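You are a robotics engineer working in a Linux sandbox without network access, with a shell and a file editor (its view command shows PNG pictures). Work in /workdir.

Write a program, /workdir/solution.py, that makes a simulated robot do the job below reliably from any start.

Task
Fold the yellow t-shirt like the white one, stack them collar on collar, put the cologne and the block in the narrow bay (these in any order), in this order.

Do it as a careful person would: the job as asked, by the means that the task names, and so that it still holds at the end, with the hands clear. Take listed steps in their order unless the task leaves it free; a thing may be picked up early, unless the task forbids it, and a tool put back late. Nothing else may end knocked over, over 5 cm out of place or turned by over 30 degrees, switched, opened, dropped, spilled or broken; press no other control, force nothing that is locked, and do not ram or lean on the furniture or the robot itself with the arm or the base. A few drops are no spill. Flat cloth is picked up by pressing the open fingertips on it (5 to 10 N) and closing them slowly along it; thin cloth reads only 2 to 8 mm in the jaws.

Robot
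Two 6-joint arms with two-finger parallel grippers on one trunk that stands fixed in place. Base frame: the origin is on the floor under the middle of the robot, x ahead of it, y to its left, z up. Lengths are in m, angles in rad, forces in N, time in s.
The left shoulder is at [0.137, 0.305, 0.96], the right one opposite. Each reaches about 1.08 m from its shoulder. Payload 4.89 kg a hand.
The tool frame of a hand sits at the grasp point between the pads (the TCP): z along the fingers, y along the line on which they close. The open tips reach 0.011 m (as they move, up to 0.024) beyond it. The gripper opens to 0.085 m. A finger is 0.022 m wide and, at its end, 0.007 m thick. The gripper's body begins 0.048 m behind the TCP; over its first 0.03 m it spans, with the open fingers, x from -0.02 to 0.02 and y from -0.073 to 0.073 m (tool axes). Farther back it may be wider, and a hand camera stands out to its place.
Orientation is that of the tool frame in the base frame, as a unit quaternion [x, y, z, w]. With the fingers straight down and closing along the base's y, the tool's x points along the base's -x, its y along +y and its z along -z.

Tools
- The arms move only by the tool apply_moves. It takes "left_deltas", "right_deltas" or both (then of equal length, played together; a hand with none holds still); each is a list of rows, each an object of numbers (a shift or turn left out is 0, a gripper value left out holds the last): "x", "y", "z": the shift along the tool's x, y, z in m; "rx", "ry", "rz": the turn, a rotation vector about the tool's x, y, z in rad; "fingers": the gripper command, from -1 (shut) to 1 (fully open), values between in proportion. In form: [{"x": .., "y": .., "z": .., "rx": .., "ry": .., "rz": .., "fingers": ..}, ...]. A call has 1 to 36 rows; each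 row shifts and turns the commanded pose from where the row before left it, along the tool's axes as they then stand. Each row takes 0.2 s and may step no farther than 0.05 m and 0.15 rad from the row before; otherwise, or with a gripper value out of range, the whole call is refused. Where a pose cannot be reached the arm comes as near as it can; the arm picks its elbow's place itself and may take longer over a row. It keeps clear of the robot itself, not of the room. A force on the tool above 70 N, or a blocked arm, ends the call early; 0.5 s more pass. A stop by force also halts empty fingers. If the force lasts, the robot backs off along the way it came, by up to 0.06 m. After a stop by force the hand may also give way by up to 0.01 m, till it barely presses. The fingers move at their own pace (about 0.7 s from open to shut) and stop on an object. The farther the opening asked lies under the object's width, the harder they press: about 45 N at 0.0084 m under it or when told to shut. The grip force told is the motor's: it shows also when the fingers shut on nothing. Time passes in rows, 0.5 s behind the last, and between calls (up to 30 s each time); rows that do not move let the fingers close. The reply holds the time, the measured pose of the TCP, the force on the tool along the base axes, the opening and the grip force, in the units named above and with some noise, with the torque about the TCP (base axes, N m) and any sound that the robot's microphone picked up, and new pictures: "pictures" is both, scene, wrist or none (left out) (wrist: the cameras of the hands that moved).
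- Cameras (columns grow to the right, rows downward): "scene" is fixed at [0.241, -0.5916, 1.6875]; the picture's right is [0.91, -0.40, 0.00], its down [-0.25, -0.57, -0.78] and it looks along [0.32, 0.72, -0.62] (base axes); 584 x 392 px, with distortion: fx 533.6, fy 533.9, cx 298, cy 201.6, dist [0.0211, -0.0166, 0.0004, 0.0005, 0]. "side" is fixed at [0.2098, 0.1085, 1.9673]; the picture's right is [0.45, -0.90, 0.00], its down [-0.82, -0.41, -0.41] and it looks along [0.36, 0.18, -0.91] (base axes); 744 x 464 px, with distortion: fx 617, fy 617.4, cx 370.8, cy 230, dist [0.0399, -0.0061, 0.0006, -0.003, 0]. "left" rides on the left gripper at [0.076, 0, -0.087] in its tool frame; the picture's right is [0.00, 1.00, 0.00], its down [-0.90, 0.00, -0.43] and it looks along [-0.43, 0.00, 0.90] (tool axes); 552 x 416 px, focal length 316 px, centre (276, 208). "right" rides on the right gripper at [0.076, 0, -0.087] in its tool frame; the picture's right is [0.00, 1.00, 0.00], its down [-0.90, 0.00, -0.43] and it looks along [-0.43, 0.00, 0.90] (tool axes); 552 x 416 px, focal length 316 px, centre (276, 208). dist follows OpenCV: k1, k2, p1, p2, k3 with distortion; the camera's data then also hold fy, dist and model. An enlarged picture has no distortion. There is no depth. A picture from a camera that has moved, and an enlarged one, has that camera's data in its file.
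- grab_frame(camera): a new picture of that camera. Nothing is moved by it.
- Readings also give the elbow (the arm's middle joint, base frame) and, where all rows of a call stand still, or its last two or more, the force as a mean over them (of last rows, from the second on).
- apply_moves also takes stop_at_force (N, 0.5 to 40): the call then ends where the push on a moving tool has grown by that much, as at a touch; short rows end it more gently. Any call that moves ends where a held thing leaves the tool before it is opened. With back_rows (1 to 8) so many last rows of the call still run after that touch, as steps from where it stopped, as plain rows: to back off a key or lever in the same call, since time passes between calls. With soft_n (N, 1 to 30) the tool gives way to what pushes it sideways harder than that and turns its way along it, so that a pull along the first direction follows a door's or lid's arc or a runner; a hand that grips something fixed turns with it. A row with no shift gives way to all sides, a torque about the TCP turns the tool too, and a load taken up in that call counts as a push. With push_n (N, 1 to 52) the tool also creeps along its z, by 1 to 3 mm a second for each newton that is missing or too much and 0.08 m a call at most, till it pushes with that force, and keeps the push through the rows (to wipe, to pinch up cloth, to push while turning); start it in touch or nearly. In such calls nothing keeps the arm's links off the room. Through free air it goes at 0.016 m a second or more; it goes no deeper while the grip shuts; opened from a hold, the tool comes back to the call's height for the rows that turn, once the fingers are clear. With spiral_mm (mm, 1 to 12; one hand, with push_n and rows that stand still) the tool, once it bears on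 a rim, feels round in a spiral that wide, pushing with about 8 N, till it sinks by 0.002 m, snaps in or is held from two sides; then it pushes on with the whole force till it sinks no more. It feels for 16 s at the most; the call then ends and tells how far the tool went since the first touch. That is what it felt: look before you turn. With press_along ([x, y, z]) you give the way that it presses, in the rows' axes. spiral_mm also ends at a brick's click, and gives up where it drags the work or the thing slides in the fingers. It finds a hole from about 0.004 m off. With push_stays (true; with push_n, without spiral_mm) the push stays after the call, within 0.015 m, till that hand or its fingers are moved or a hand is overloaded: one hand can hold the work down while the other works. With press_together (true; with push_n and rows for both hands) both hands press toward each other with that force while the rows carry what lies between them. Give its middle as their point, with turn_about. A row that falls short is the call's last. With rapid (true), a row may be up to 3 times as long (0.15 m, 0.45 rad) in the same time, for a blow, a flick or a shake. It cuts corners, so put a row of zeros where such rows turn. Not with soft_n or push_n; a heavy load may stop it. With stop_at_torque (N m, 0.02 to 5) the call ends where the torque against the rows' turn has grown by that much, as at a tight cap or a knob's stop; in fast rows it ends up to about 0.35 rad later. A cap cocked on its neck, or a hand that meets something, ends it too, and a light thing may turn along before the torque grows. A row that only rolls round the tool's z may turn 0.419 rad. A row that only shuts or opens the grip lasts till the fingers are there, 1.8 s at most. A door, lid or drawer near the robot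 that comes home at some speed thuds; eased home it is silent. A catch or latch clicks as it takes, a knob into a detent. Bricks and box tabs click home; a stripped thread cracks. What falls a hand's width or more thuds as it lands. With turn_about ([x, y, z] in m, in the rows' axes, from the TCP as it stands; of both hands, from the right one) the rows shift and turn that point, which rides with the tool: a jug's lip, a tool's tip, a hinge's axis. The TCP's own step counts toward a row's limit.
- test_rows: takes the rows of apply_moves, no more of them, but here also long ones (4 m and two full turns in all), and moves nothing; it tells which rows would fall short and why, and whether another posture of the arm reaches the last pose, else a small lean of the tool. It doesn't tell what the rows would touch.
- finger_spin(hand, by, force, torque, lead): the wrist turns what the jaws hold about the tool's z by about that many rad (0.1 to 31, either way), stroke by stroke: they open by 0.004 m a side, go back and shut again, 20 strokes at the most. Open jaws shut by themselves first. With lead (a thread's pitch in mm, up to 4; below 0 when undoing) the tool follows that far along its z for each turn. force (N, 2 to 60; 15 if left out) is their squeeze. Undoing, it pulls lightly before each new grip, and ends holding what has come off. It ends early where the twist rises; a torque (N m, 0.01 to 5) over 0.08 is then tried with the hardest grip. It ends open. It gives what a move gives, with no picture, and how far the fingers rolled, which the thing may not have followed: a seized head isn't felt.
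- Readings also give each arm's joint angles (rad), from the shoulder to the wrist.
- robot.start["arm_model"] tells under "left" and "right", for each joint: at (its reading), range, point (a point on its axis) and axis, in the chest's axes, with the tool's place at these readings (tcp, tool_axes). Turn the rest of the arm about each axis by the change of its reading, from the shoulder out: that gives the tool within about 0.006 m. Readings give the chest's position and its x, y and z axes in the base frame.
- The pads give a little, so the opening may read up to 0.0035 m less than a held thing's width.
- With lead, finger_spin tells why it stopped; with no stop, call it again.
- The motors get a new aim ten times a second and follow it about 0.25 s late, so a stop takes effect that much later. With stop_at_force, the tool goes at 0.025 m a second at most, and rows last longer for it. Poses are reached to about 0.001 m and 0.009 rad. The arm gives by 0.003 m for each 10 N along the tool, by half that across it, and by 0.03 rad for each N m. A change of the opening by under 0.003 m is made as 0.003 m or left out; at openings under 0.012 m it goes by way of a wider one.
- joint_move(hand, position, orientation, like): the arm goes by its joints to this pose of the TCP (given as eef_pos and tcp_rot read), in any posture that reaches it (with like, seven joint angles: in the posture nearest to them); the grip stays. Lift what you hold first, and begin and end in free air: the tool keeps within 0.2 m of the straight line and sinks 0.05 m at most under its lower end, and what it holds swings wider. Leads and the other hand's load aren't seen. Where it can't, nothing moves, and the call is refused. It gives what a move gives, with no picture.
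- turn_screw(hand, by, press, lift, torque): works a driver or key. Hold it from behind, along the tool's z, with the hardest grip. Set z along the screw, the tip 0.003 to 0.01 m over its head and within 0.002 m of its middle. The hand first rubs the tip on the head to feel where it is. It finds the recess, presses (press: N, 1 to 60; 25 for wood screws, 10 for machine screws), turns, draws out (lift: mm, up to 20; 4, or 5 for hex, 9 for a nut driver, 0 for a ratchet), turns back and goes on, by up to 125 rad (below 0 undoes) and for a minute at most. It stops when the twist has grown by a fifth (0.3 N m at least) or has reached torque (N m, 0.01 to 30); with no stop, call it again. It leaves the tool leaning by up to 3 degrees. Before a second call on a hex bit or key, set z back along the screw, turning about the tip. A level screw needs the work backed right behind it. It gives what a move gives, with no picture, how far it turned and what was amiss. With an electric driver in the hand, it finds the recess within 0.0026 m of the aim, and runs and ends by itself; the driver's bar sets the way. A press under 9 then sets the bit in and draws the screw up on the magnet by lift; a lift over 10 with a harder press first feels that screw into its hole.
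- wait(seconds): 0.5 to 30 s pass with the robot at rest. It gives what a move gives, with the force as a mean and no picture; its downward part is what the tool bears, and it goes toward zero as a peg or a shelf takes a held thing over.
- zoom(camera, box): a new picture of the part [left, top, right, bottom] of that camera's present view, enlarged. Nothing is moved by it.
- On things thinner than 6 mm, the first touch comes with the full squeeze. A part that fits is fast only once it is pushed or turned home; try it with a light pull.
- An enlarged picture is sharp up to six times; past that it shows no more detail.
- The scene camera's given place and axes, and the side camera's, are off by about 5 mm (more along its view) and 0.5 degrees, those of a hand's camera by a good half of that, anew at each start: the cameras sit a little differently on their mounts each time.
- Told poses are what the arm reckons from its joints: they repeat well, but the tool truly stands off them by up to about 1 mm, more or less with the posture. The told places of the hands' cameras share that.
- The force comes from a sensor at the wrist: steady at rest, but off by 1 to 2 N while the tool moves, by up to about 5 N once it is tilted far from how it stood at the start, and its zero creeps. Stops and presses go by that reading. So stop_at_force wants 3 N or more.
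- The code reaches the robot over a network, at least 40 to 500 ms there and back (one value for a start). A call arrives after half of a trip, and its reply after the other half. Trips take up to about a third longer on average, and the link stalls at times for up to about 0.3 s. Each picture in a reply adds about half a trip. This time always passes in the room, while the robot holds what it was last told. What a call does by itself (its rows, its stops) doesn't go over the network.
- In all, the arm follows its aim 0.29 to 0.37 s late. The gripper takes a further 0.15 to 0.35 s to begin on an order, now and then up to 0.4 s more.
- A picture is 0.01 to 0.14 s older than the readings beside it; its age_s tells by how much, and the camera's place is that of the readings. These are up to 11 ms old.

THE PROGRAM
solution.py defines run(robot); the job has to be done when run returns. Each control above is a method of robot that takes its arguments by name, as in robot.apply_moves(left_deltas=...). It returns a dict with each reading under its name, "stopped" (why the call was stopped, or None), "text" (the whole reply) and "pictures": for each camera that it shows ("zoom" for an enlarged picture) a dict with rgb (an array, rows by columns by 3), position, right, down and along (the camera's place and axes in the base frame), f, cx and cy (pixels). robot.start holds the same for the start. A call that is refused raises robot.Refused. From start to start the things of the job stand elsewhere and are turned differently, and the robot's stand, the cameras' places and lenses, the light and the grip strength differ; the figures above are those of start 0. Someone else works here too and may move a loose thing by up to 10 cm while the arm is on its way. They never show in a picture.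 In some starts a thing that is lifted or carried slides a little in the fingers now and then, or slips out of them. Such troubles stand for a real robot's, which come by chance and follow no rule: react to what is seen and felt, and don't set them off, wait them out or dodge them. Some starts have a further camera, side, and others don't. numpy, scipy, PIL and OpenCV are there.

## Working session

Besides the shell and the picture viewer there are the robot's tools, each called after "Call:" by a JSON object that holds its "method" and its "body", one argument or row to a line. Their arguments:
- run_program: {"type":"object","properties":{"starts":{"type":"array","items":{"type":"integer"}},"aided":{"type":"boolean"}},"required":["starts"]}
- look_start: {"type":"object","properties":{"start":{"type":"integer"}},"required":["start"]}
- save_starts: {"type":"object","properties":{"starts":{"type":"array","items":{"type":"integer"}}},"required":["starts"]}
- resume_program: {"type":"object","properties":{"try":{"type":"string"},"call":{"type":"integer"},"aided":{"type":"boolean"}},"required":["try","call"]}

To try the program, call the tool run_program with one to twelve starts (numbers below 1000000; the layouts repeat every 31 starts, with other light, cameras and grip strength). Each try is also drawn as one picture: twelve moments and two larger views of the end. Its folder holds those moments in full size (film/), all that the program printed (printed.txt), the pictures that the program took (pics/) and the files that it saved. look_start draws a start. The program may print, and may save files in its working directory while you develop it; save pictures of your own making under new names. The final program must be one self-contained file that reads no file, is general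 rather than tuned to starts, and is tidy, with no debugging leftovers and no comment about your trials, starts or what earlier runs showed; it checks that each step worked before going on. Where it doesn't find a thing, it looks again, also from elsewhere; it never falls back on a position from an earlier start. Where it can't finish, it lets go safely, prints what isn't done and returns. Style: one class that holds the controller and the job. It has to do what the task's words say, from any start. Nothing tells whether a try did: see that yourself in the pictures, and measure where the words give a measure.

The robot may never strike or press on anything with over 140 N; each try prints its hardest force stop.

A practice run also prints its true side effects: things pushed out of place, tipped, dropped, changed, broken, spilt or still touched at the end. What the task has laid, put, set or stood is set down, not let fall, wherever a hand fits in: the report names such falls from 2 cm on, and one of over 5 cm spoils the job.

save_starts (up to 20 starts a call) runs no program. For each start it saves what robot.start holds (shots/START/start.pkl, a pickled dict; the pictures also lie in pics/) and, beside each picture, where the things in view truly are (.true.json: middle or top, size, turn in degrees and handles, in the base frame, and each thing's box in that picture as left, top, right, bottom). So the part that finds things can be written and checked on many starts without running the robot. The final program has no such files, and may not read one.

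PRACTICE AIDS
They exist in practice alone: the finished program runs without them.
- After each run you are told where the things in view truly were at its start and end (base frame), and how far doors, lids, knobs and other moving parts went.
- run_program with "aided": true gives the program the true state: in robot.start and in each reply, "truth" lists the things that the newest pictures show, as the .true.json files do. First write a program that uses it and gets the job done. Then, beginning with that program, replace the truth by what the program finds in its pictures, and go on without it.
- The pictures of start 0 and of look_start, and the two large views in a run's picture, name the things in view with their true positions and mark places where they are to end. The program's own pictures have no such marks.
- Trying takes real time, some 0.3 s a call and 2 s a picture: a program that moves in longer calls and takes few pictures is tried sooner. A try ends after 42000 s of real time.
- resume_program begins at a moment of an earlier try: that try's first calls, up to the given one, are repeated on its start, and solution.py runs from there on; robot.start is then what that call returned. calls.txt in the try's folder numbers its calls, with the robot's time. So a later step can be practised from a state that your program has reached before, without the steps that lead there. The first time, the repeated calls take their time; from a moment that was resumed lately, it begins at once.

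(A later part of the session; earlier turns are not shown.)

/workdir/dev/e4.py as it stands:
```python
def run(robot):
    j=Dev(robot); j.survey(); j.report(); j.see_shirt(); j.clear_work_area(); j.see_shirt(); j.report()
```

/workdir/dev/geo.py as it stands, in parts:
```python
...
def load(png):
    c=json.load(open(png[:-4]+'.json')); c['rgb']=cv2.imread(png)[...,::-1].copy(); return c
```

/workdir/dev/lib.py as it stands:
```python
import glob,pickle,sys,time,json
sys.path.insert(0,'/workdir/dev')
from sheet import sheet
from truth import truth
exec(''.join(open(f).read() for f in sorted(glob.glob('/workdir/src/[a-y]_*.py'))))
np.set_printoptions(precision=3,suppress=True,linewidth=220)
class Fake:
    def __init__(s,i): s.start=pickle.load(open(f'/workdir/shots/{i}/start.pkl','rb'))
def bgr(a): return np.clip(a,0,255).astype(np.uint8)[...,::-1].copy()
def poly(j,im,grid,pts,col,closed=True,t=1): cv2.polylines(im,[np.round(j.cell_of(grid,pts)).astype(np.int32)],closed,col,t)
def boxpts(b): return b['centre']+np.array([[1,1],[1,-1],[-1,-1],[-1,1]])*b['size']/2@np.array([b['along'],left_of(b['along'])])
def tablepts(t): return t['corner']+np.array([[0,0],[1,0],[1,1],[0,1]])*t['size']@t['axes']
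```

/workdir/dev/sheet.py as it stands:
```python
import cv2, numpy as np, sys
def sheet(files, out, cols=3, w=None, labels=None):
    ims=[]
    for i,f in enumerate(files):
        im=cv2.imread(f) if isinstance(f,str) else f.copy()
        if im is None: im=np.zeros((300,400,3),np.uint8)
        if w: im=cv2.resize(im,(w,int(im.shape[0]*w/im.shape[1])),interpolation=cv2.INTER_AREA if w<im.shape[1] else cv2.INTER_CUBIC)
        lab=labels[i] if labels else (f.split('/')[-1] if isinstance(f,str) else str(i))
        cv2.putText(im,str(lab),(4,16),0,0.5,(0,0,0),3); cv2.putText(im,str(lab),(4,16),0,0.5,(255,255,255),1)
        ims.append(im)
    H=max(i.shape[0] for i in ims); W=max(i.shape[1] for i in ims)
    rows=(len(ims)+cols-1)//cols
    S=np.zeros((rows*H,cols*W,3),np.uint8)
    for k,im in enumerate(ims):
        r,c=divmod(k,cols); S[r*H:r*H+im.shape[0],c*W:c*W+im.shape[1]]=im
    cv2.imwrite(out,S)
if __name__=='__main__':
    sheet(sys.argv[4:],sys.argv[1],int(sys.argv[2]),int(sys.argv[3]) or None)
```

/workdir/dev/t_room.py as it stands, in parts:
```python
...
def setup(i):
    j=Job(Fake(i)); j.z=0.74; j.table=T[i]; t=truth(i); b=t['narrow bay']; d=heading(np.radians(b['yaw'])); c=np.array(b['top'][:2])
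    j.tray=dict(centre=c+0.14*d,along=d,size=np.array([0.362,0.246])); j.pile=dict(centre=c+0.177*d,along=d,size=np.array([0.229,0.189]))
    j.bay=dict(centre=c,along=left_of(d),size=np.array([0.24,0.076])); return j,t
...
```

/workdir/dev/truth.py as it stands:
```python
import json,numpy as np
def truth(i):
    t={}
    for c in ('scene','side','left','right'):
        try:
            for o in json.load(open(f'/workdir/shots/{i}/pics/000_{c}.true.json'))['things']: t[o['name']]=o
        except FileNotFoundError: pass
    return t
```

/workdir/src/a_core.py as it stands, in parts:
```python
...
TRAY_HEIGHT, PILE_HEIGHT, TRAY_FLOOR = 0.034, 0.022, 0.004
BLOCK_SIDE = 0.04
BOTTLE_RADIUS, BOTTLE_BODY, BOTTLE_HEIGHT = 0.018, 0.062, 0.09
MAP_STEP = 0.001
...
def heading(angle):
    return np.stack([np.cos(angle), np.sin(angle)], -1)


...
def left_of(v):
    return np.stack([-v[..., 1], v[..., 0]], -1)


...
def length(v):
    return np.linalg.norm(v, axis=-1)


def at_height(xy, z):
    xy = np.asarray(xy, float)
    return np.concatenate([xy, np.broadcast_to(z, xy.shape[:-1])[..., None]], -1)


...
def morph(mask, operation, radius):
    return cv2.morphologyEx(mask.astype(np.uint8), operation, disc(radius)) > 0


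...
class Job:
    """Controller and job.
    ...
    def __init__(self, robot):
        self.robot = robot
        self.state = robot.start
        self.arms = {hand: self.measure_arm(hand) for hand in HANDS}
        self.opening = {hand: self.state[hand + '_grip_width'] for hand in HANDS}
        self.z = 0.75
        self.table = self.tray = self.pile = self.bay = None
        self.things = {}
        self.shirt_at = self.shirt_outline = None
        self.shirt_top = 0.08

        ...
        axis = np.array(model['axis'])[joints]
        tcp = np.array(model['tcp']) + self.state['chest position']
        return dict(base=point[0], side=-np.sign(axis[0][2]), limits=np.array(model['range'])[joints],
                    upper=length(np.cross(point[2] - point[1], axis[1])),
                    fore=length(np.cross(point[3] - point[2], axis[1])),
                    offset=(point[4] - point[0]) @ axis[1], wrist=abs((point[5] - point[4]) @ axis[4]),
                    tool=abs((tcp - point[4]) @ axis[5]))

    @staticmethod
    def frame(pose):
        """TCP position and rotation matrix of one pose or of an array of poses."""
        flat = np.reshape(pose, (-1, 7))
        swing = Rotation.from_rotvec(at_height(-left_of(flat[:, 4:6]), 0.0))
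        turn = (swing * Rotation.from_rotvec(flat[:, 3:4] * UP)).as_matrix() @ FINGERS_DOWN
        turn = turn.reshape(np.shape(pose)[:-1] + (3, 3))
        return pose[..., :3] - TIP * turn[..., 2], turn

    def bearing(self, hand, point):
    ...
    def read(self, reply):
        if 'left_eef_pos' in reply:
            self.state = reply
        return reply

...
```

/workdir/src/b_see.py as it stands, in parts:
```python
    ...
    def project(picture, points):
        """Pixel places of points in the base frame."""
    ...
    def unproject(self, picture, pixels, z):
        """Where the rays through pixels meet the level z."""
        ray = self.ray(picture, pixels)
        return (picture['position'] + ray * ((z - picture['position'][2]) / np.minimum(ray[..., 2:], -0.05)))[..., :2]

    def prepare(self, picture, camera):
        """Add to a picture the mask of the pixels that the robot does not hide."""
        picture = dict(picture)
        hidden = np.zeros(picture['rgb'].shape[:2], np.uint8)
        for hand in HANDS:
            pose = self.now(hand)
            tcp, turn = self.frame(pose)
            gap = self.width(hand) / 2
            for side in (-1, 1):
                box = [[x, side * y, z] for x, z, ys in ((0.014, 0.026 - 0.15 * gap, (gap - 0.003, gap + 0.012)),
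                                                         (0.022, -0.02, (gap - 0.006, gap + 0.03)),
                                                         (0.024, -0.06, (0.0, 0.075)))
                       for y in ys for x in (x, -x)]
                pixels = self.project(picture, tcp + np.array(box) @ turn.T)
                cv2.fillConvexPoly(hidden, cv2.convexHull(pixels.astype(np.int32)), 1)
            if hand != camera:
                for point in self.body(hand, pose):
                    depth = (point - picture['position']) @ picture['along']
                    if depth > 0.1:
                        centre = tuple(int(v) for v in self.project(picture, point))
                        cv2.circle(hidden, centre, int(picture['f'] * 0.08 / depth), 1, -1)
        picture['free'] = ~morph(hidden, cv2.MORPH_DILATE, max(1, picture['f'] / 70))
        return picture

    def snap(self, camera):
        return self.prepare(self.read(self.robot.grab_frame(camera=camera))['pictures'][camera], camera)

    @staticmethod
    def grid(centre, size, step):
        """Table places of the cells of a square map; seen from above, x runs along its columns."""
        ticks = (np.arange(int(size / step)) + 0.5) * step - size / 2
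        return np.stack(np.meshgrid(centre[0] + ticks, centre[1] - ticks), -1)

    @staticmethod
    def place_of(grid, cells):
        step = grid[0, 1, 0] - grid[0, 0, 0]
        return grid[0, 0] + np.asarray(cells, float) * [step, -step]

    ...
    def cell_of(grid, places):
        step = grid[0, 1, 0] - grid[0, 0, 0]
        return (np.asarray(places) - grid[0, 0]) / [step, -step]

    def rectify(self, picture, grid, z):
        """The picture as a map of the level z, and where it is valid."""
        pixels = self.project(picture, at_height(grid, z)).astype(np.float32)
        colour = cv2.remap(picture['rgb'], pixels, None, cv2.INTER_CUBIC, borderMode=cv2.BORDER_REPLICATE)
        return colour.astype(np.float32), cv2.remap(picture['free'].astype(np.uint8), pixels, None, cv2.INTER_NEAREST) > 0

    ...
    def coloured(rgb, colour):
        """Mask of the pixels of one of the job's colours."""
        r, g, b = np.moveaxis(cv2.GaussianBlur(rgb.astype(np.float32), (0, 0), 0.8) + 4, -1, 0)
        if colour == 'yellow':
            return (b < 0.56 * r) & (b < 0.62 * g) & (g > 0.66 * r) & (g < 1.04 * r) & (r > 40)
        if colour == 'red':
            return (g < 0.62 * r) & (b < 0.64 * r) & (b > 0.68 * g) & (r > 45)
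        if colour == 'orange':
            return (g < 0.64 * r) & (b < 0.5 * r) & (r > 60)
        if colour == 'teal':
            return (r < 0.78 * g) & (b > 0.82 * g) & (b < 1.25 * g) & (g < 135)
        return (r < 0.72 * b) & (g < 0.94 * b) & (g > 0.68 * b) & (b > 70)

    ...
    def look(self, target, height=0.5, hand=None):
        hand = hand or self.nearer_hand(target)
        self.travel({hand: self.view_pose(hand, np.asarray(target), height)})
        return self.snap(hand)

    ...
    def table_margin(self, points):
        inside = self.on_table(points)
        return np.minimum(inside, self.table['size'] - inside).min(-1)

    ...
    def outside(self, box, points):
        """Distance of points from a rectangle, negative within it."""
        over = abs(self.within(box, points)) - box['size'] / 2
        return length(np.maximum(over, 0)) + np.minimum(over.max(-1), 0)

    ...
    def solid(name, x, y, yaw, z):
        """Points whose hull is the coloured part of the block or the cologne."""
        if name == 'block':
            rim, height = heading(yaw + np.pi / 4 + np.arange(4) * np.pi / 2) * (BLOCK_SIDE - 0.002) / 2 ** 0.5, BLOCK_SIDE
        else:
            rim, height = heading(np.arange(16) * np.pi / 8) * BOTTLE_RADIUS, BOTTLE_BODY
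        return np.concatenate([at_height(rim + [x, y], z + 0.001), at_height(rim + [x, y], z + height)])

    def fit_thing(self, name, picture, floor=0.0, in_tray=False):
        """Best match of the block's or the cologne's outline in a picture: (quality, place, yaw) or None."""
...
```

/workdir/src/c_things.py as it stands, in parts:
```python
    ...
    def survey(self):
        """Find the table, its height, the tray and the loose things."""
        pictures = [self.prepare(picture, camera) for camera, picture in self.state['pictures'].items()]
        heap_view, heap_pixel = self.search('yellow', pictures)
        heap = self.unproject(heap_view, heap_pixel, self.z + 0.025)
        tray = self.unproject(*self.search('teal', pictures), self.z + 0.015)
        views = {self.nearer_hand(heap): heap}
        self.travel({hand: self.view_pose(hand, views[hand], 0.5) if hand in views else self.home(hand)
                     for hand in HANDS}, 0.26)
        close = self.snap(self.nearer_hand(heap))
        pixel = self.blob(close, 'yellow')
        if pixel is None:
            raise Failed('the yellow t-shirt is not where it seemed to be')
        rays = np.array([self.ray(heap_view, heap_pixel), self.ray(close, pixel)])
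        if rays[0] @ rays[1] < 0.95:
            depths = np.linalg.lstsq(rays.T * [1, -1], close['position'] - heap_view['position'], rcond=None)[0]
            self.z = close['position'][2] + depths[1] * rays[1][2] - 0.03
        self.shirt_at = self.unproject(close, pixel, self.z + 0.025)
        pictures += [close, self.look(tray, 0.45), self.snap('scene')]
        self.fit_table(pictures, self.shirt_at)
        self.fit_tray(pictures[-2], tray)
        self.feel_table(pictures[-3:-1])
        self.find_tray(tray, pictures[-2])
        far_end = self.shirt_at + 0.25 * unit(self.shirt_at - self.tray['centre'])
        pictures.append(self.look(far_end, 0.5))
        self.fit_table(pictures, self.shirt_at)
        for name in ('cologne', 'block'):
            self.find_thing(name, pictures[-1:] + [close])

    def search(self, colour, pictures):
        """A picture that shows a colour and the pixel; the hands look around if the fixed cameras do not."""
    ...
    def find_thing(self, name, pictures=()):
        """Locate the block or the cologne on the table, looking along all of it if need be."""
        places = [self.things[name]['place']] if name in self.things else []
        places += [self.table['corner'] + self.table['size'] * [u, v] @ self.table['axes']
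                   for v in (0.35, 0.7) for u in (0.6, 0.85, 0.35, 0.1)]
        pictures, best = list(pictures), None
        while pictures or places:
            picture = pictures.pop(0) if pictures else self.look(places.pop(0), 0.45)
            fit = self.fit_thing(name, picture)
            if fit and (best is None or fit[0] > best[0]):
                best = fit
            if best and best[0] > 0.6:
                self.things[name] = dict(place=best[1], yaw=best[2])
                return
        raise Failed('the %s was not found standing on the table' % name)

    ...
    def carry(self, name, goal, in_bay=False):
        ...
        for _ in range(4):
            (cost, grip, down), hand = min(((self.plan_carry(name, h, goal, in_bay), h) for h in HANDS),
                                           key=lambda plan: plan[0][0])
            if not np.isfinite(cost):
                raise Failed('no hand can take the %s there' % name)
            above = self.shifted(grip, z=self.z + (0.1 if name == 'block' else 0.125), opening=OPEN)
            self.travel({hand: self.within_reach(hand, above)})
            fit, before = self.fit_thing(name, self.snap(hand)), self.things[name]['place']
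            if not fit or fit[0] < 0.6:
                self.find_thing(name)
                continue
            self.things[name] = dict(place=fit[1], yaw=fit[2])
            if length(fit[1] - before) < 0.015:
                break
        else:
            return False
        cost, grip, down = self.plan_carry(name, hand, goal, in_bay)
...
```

View /workdir/view/a.png

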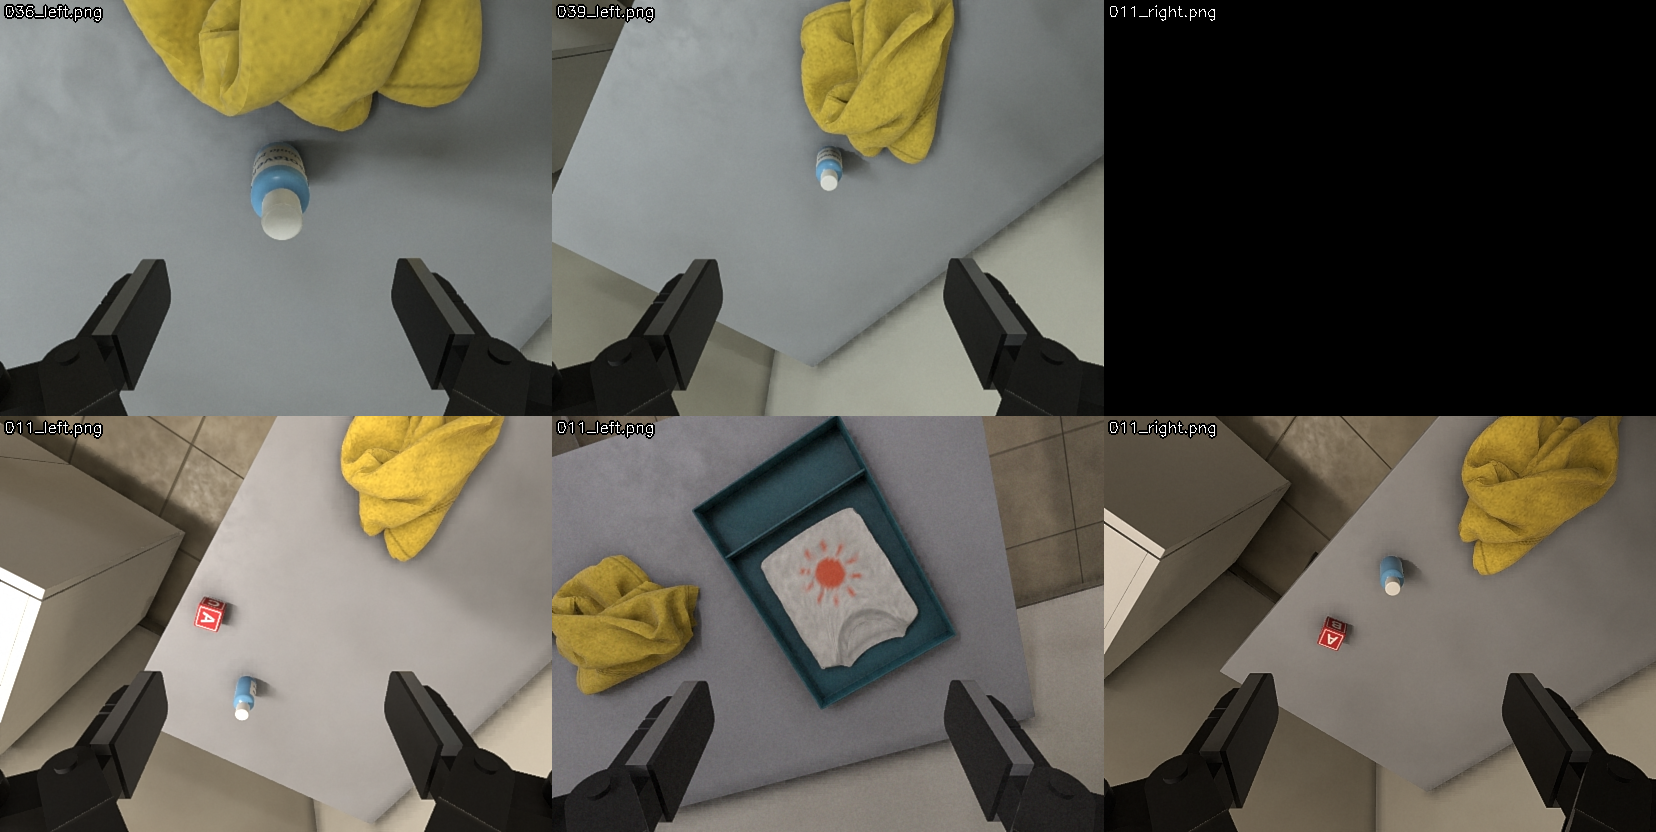

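```bash
cd /workdir/dev; cat >> lib.py <<'E'
def loadpic(f):
    d=json.load(open(f[:-4]+'.json')); p={k:(np.array(v) if isinstance(v,list) else v) for k,v in d.items()}
    p['rgb']=cv2.imread(f)[...,::-1].copy(); h,w=p['rgb'].shape[:2]; fr=np.ones((h,w),bool)
    if f.endswith(('left.png','right.png')): fr[255:,:175]=False; fr[255:,385:]=False
    p['free']=fr; return p
E
cat > t_cz.py <<'E'
from t_room import *
ims=[];labs=[]
for s in (0,2,4,10,11,13,19,20,22,26,29,30):
    j,t=setup(s); c=np.array(t['cologne']['centre']); n=0
    for f in sorted(glob.glob(f'/workdir/runs/007_start{s}/pics/*_left.png')+glob.glob(f'/workdir/runs/007_start{s}/pics/*_right.png')):
        if '000_' in f: continue
        p=loadpic(f); px=j.project(p,c)
        if not(40<px[0]<510 and 40<px[1]<376) or not p['free'][int(px[1]),int(px[0])]: continue
        sc=p['f']/length(c-p['position']); r=int(0.06*sc)
        crop=cv2.getRectSubPix(p['rgb'],(2*r,2*r),tuple(px)); m=j.coloured(crop,'blue')
        fit=j.fit_thing('cologne',p)
        im=cv2.resize(np.vstack([crop,np.dstack([m*255]*3).astype(np.uint8)]),(120,240)); ims.append(bgr(im)); labs.append('%d %.2f'%(s,fit[0] if fit else -1))
        if n==0:
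            a=crop.reshape(-1,3).astype(float); tab=np.median(a,0); q=a/tab; k=np.argsort(q[:,0]/q[:,2])[:int(0.03*len(a))]
            print(s,tab,np.median(a[k],0),np.median(q[k]/q[k][:,2:],0))
        n+=1
        if n>=4: break
sheet(ims,'/workdir/view/a.png',14,labels=labs)
E
python3 t_cz.py
```

```text
0 [150. 153. 155.] [ 89. 130. 161.] [0.571 0.816 1.   ]
2 [142. 140. 132.] [ 90.  127.5 147. ] [0.564 0.816 1.   ]
4 [124. 125. 122.] [ 88. 129. 153.] [0.563 0.818 1.   ]
10 [133. 131. 133.] [ 94. 131. 163.] [0.582 0.822 1.   ]
11 [146. 138. 130.] [ 90. 124. 142.] [0.564 0.818 1.   ]
13 [127. 132. 128.] [ 95. 140. 166.] [0.579 0.817 1.   ]
19 [130. 135. 132.] [ 83.5 124.  147. ] [0.578 0.827 1.   ]
20 [169. 169. 165.] [ 84.  116.5 134.5] [0.614 0.849 1.   ]
22 [178. 171. 166.] [ 99.  138.  164.5] [0.564 0.813 1.   ]
26 [131. 128. 116.] [ 80.  114.5 128.5] [0.555 0.808 1.   ]
29 [77. 78. 79.] [50. 76. 95.] [0.547 0.816 1.   ]
30 [148. 145. 143.] [105.  145.5 175. ] [0.592 0.829 1.   ]
```

View /workdir/view/a.png

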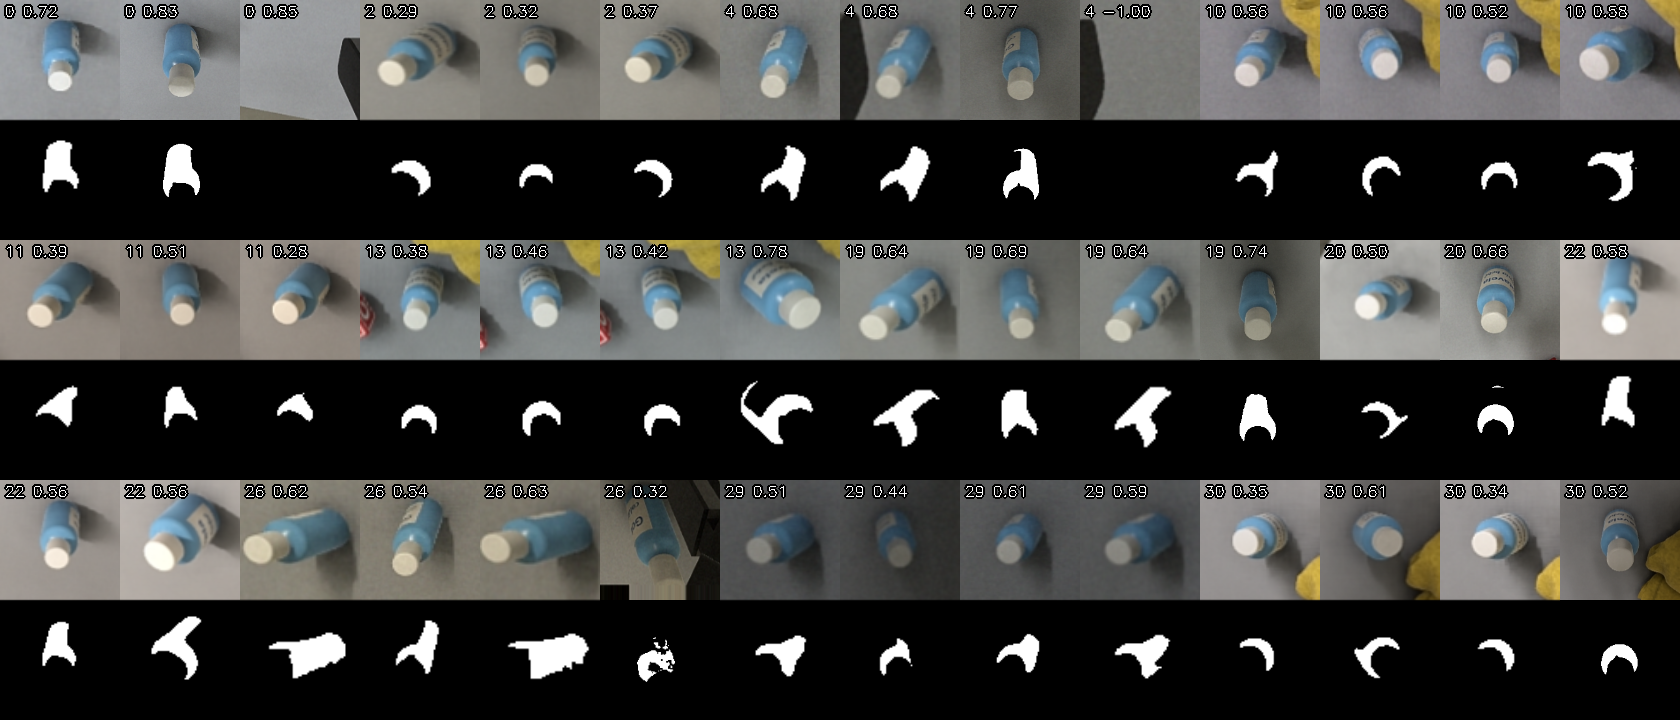

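```bash
cd /workdir; python3 - <<'E'
import re
s=open('src/b_see.py').read()
s=s.replace('''        picture['free'] = ~morph(hidden, cv2.MORPH_DILATE, max(1, picture['f'] / 70))
        return picture
''','''        picture['free'] = ~morph(hidden, cv2.MORPH_DILATE, max(1, picture['f'] / 70))
        return self.balanced(picture, camera)

    def balanced(self, picture, camera):
        """The picture with its colour cast taken out, so that the table is grey."""
        if self.table:
            grid = self.grid(self.table['corner'] + self.table['size'] / 2 @ self.table['axes'], 1.4, 0.01)
            rgb, valid = self.rectify(picture, grid, self.z)
            bare = valid & (self.table_margin(grid) > 0.02) & (np.ptp(rgb, axis=-1) < 0.25 * rgb.max(-1))
            if self.tray:
                bare &= self.outside(self.tray, grid) > 0.02
            if bare.sum() > 150:
                grey = np.median(rgb[bare], 0)
                self.gains[camera] = grey.mean() / grey
        return dict(picture, rgb=picture['rgb'].astype(np.float32) * np.float32(self.gains.get(camera, 1.0)))
''')
s=s.replace("return (r < 0.72 * b) & (g < 0.94 * b) & (g > 0.68 * b) & (b > 70)","return (r < 0.77 * b) & (g < 0.92 * b) & (g > 0.68 * b)")
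a=s.index("    @staticmethod\n    def solid(")
s=s[:a]+'''    def silhouette(self, picture, place, rings, count=16, yaw=0.0):
        """Outline in a picture of an upright solid, given by its rings (radius, height)."""
        rim = heading(yaw + (np.arange(count) + 0.5) * 2 * np.pi / count)
        points = np.concatenate([at_height(place + radius * rim, height) for radius, height in rings])
        return cv2.convexHull(self.project(picture, points).astype(np.float32))

    def fit_block(self, picture, pixels, z):
        """(quality, place, yaw) of the cube whose outline best matches red pixels."""
        hull = cv2.convexHull(pixels.astype(np.float32))
        radius = (BLOCK_SIDE - 0.002) / 2 ** 0.5

        def mismatch(v):
            model = self.silhouette(picture, v[:2], [(radius, z + 0.001), (radius, z + BLOCK_SIDE)], 4, v[2])
            common = cv2.intersectConvexConvex(hull, model)[0]
            return 1 - common / (cv2.contourArea(hull) + cv2.contourArea(model) - common)

        middle, fits = self.unproject(picture, pixels.mean(0), z + 0.028), []
        for start in at_height(np.tile(middle, (3, 1)), [0.0, 0.52, 1.05]):
            simplex = start + np.vstack([np.zeros(3), np.diag([0.006, 0.006, 0.25])])
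            fits.append(optimize.minimize(mismatch, start, method='Nelder-Mead',
                                          options=dict(initial_simplex=simplex, xatol=3e-3, fatol=2e-3)))
        fit = min(fits, key=lambda fit: fit.fun)
        return 1 - fit.fun, fit.x[:2], fit.x[2]

    def fit_cologne(self, picture, pixels, z):
        """(quality, place, 0) of the standing bottle that best explains blue pixels; the label may hide its side."""
        body = [(BOTTLE_RADIUS, z + 0.056), (BOTTLE_RADIUS - 0.004, z + 0.065), (CAP_RADIUS, z + 0.068)]
        parts = [([(BOTTLE_RADIUS, z + 0.002)] + body, 0.4), (body, 1.0),
                 ([(CAP_RADIUS, z + 0.068), (CAP_RADIUS, z + BOTTLE_HEIGHT)], -1.0)]
        place = self.unproject(picture, pixels.mean(0), z + 0.05)
        for _ in range(3):
            anchor = self.project(picture, at_height(place, z + 0.06))
            half = int(0.075 * picture['f'] / length(at_height(place, z + 0.06) - picture['position']))
            origin = np.round(anchor) - half
            weights = np.full((2 * half + 1,) * 2, -1.0, np.float32)
            for rings, weight in parts:
                outline = self.silhouette(picture, place, rings) - origin
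                cv2.fillConvexPoly(weights, np.round(outline * 16).astype(np.int32), weight, shift=4)
            blue = np.zeros_like(weights)
            inside = (pixels - origin)[(abs(pixels - origin - half) <= half).all(1)].astype(int)
            blue[inside[:, 1], inside[:, 0]] = 1
            score = cv2.GaussianBlur(cv2.filter2D(blue, -1, weights + 1, borderType=cv2.BORDER_CONSTANT), (0, 0), 1.0)
            shift = np.array(np.unravel_index(score.argmax(), score.shape))[::-1] - half
            place = self.unproject(picture, anchor + shift, z + 0.06)
        return min(1.3 * blue[weights == 1].mean(), 1) * blue[weights > 0].sum() / len(pixels), place, 0.0

    def fit_thing(self, name, picture, in_bay=False):
        """Best match of the block or the cologne in a picture: (quality, place, yaw); the quality is 0 to 1."""
        z = self.z + in_bay * TRAY_FLOOR
        mask = self.coloured(picture['rgb'], 'red' if name == 'block' else 'blue') & picture['free']
        scale = picture['f'] / (picture['position'][2] - z)
        mask = morph(mask, cv2.MORPH_OPEN, scale * 0.0008)
        count, labels = cv2.connectedComponents(morph(mask, cv2.MORPH_DILATE, scale * 0.012).astype(np.uint8))
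        labels[~mask] = 0
        sizes = np.bincount(labels.ravel(), minlength=count)[1:]
        best = (0.0, None, 0.0)
        for label in 1 + np.argsort(-sizes)[:6]:
            pixels = np.argwhere(labels == label)[:, ::-1]
            if not (0.008 * scale) ** 2 < len(pixels) < (0.1 * scale) ** 2:
                continue
            fit = (self.fit_block if name == 'block' else self.fit_cologne)(picture, pixels, z)
            if self.outside(self.bay, fit[1]) < 0 if in_bay else self.table_margin(fit[1]) > -0.01 < self.outside(self.tray, fit[1]):
                best = max(best, fit, key=lambda fit: fit[0])
        return best
'''
open('src/b_see.py','w').write(s)
s=open('src/a_core.py').read()
s=s.replace("BOTTLE_RADIUS, BOTTLE_BODY, BOTTLE_HEIGHT = 0.018, 0.062, 0.09","BOTTLE_RADIUS, CAP_RADIUS, BOTTLE_HEIGHT = 0.018, 0.0108, 0.09").replace("        self.things = {}\n","        self.things, self.gains = {}, {}\n")
open('src/a_core.py','w').write(s)
s=open('src/c_things.py').read()
s=s.replace("if not fit or fit[0] < 0.6:","if fit[0] < 0.6:")
s=s.replace('''        pictures, best = list(pictures), None
        while pictures or places:
            picture = pictures.pop(0) if pictures else self.look(places.pop(0), 0.45)
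            fit = self.fit_thing(name, picture)
            if fit and (best is None or fit[0] > best[0]):
                best = fit
            if best and best[0] > 0.6:
                self.things[name] = dict(place=best[1], yaw=best[2])
                return
''','''        pictures = list(pictures)
        while pictures or places:
            quality, place, yaw = self.fit_thing(name, pictures.pop(0) if pictures else self.look(places.pop(0), 0.45))
            if quality > 0.6:
                self.things[name] = dict(place=place, yaw=yaw)
                return
''')
s=s.replace("self.find_thing(name, pictures[-1:] + [close])","self.find_thing(name, [pictures[-1], self.balanced(close, None)])")
open('src/c_things.py','w').write(s)
E
cd dev; cat > t_cz.py <<'E'
from t_room import *
ims=[];labs=[]
for s in (0,2,4,10,11,13,19,20,22,26,29,30):
    j,t=setup(s); c=np.array(t['cologne']['centre']); n=0; out=[]
    for f in sorted(glob.glob(f'/workdir/runs/007_start{s}/pics/*_left.png')+glob.glob(f'/workdir/runs/007_start{s}/pics/*_right.png')):
        if '000_' in f: continue
        p=j.balanced(loadpic(f),f[-6:]); px=j.project(p,c)
        if not(40<px[0]<510 and 40<px[1]<376) or not p['free'][int(px[1]),int(px[0])]: continue
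        sc=p['f']/length(c-p['position']); r=int(0.06*sc); t0=time.time()
        fit=j.fit_thing('cologne',p)
        out.append('%.2f:%.0f'%(fit[0],1000*length(fit[1]-c[:2])) if fit[0] else '-')
        n+=1
        if sc>1200 and len(ims)<16 and fit[0]:
            k=200/(2*r); crop=cv2.resize(bgr(cv2.getRectSubPix(p['rgb'],(2*r,2*r),tuple(px))),(200,200)); z=.74
            for rings in ([(.018,z+.002),(.018,z+.056)],[(.018,z+.056),(.014,z+.065),(CAP_RADIUS,z+.068)],[(CAP_RADIUS,z+.068),(CAP_RADIUS,z+.09)]):
                cv2.polylines(crop,[((j.silhouette(p,fit[1],rings)-px+r)*k).astype(np.int32)],True,(0,0,255))
            ims.append(crop)
        if n>=14: break
    print(s,' '.join(out))
sheet(ims,'/workdir/view/a.png',8)
E
python3 t_cz.py
```

```text
0 0.97:4 0.98:2 0.99:119
2 0.99:5 1.00:3 0.99:4
4 0.97:3 0.98:4 0.99:4 0.10:486
10 1.00:2 1.00:3 1.00:1 1.00:5
11 0.96:3 0.96:5 0.98:4
13 0.99:1 1.00:2 1.00:2 0.98:3 0.99:1 0.99:2 1.00:2 0.98:1 0.98:3 0.99:1 1.00:1 0.98:1 0.98:3 0.99:0
19 0.99:5 0.97:4 0.98:5 0.99:6 0.17:118 0.98:137
20 0.99:1 0.99:4
22 0.99:5 0.99:4 0.98:4
26 0.98:3 0.98:3 0.99:3 0.95:6 1.00:4 1.00:5 0.97:4 0.99:6 0.98:4
29 0.97:1 0.99:3 0.99:2 0.98:1 0.98:4 1.00:4 0.98:2 1.00:4 1.00:4 0.99:3 0.99:6 0.99:5
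30 0.86:3 0.99:2 0.83:3 0.99:1 0.99:1 0.99:1 0.98:1 0.99:1 1.00:2 0.98:1 0.99:1 1.00:2 0.98:1 0.99:2
```

View /workdir/view/a.png

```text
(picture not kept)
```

```bash
cd /workdir; python3 - <<'E'
s=open('src/b_see.py').read()
s=s.replace('''            if self.outside(self.bay, fit[1]) < 0 if in_bay else self.table_margin(fit[1]) > -0.01 < self.outside(self.tray, fit[1]):
''','''            on_table = self.table_margin(fit[1]) > -0.01 and self.outside(self.tray, fit[1]) > 0
            if self.outside(self.bay, fit[1]) < 0 if in_bay else on_table:
''')
open('src/b_see.py','w').write(s)
E
cd dev; cat >> lib.py <<'E'
def loadsee(f):
    d=pickle.load(open(f,'rb')); n=d['rgb'].shape[0]; grid=Job.grid(d['centre'],n*MAP_STEP+1e-6,MAP_STEP); mask=np.unpackbits(d['mask'])[:n*n].reshape(n,n)>0
    o=max(cv2.findContours(mask.astype(np.uint8),cv2.RETR_EXTERNAL,cv2.CHAIN_APPROX_NONE)[0],key=len)
    v=dict(grid=grid,rgb=d['rgb'].astype(np.float32),mask=mask,outline=Job.place_of(grid,o[:,0]),area=mask.sum()*1e-6)
    import re; j=Job(Fake(int(re.search(r'start(\d+)',f).group(1))%31))
    for k in('table','tray','pile','things','z'): setattr(j,k,d[k])
    j.shirt_at=grid[mask].mean(0); j.shirt_outline=v['outline'][::8]
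    return j,v,d
def cropsee(j,v,im,size=0.6,out=None):
    c=j.cell_of(v['grid'],(v['outline'].min(0)+v['outline'].max(0))/2); n=int(size*1000); r=cv2.getRectSubPix(im,(n,n),(float(c[0]),float(c[1])))
    return cv2.resize(r,(out,out),interpolation=cv2.INTER_AREA) if out else r
E
cat > show.py <<'E'
from lib import *
import re
size=float(sys.argv[1]); out=int(sys.argv[2]); cols=int(sys.argv[3]); ims=[];labs=[]
for f in sys.argv[4:]:
    j,v,d=loadsee(f); im=bgr(v['rgb']*190/np.median(v['rgb'][v['mask']][:,0]))
    if d['truth']:
        y=d['truth']
        k=[k for k in y if 'corner' in k][0]
        for n,c in enumerate(y[k]): cv2.circle(im,tuple(int(x) for x in j.cell_of(v['grid'],c[:2])),4,[(0,0,255),(255,0,255),(255,0,0),(255,255,0)][n],-1)
    for pts,col in d.get('marks',[]): poly(j,im,v['grid'],np.array(pts),col,False,1)
    ims.append(cropsee(j,v,im,size,out)); labs.append(re.sub(r'.*runs/|start|see|.pkl','',f)+' %.3f'%v['area'])
sheet(ims,'/workdir/view/a.png',cols,labels=labs)
E
python3 show.py 0.34 400 4 ../runs/007_start{0,4,13,19,20,26,29,30}/see01.pkl
```

```text
(no output)
```

View /workdir/view/a.png

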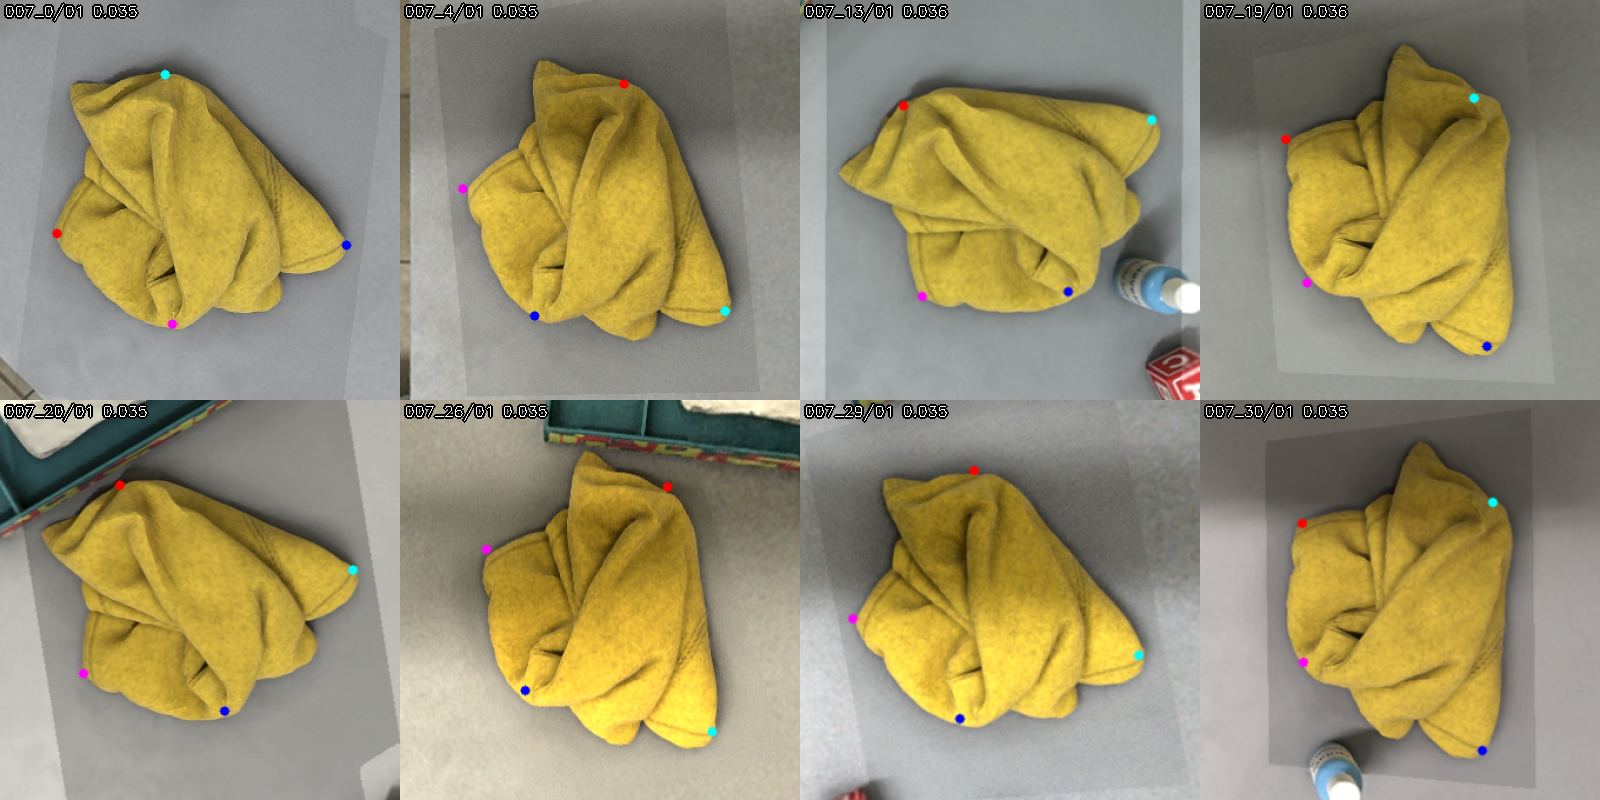

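```bash
cd /workdir/dev; cat > t_st.py <<'E'
from lib import *
def rim(j,v):
    o=v['outline']; run=np.concatenate([[0],np.cumsum(length(np.diff(o,axis=0,append=o[:1])))]); t=np.arange(0,run[-1],0.002)
    p=np.stack([np.interp(t,run[:-1],o[:,k]) for k in(0,1)],-1); p=ndimage.gaussian_filter1d(p,1.5,axis=0,mode='wrap')
    if (p[:,0]*np.roll(p[:,1],-1)-p[:,1]*np.roll(p[:,0],-1)).sum()<0: p=p[::-1]
    return p
ims=[]
for f in sys.argv[1:]:
    j,v,d=loadsee(f); p=rim(j,v); print(list(d['truth'])) if not ims else 0
    L=np.log(v['rgb'][...,:2].sum(-1)+8).astype(np.float32)
    # oriented line filter
    R=[];A=np.arange(16)*np.pi/16; k=Job.grid([0,0],41.01,1.0)
    for a in A:
        u=k@heading(a); w=k@left_of(heading(a)); g=np.exp(-u**2/2/6**2)
        def band(o): b=g*np.exp(-(w-o)**2/2/0.7**2); return (b/b.sum()).astype(np.float32)
        c=cv2.filter2D(L,-1,band(0)); R.append(np.minimum(cv2.filter2D(L,-1,band(2.5)),cv2.filter2D(L,-1,band(-2.5)))-c)
    R=np.array(R); m=R.max(0)*morph(v['mask'],cv2.MORPH_ERODE,3)
    ims.append(cropsee(j,v,np.dstack([np.clip(m*2500,0,255).astype(np.uint8)]*3),0.34,400))
sheet(ims,'/workdir/view/a.png',4)
E
python3 t_st.py ../runs/007_start{0,4,13,19,20,26,29,30}/see01.pkl
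```

```text
['name', 'centre', 'corners', 'top_z', 'own_corners', 'lies_open', 'neck']
```

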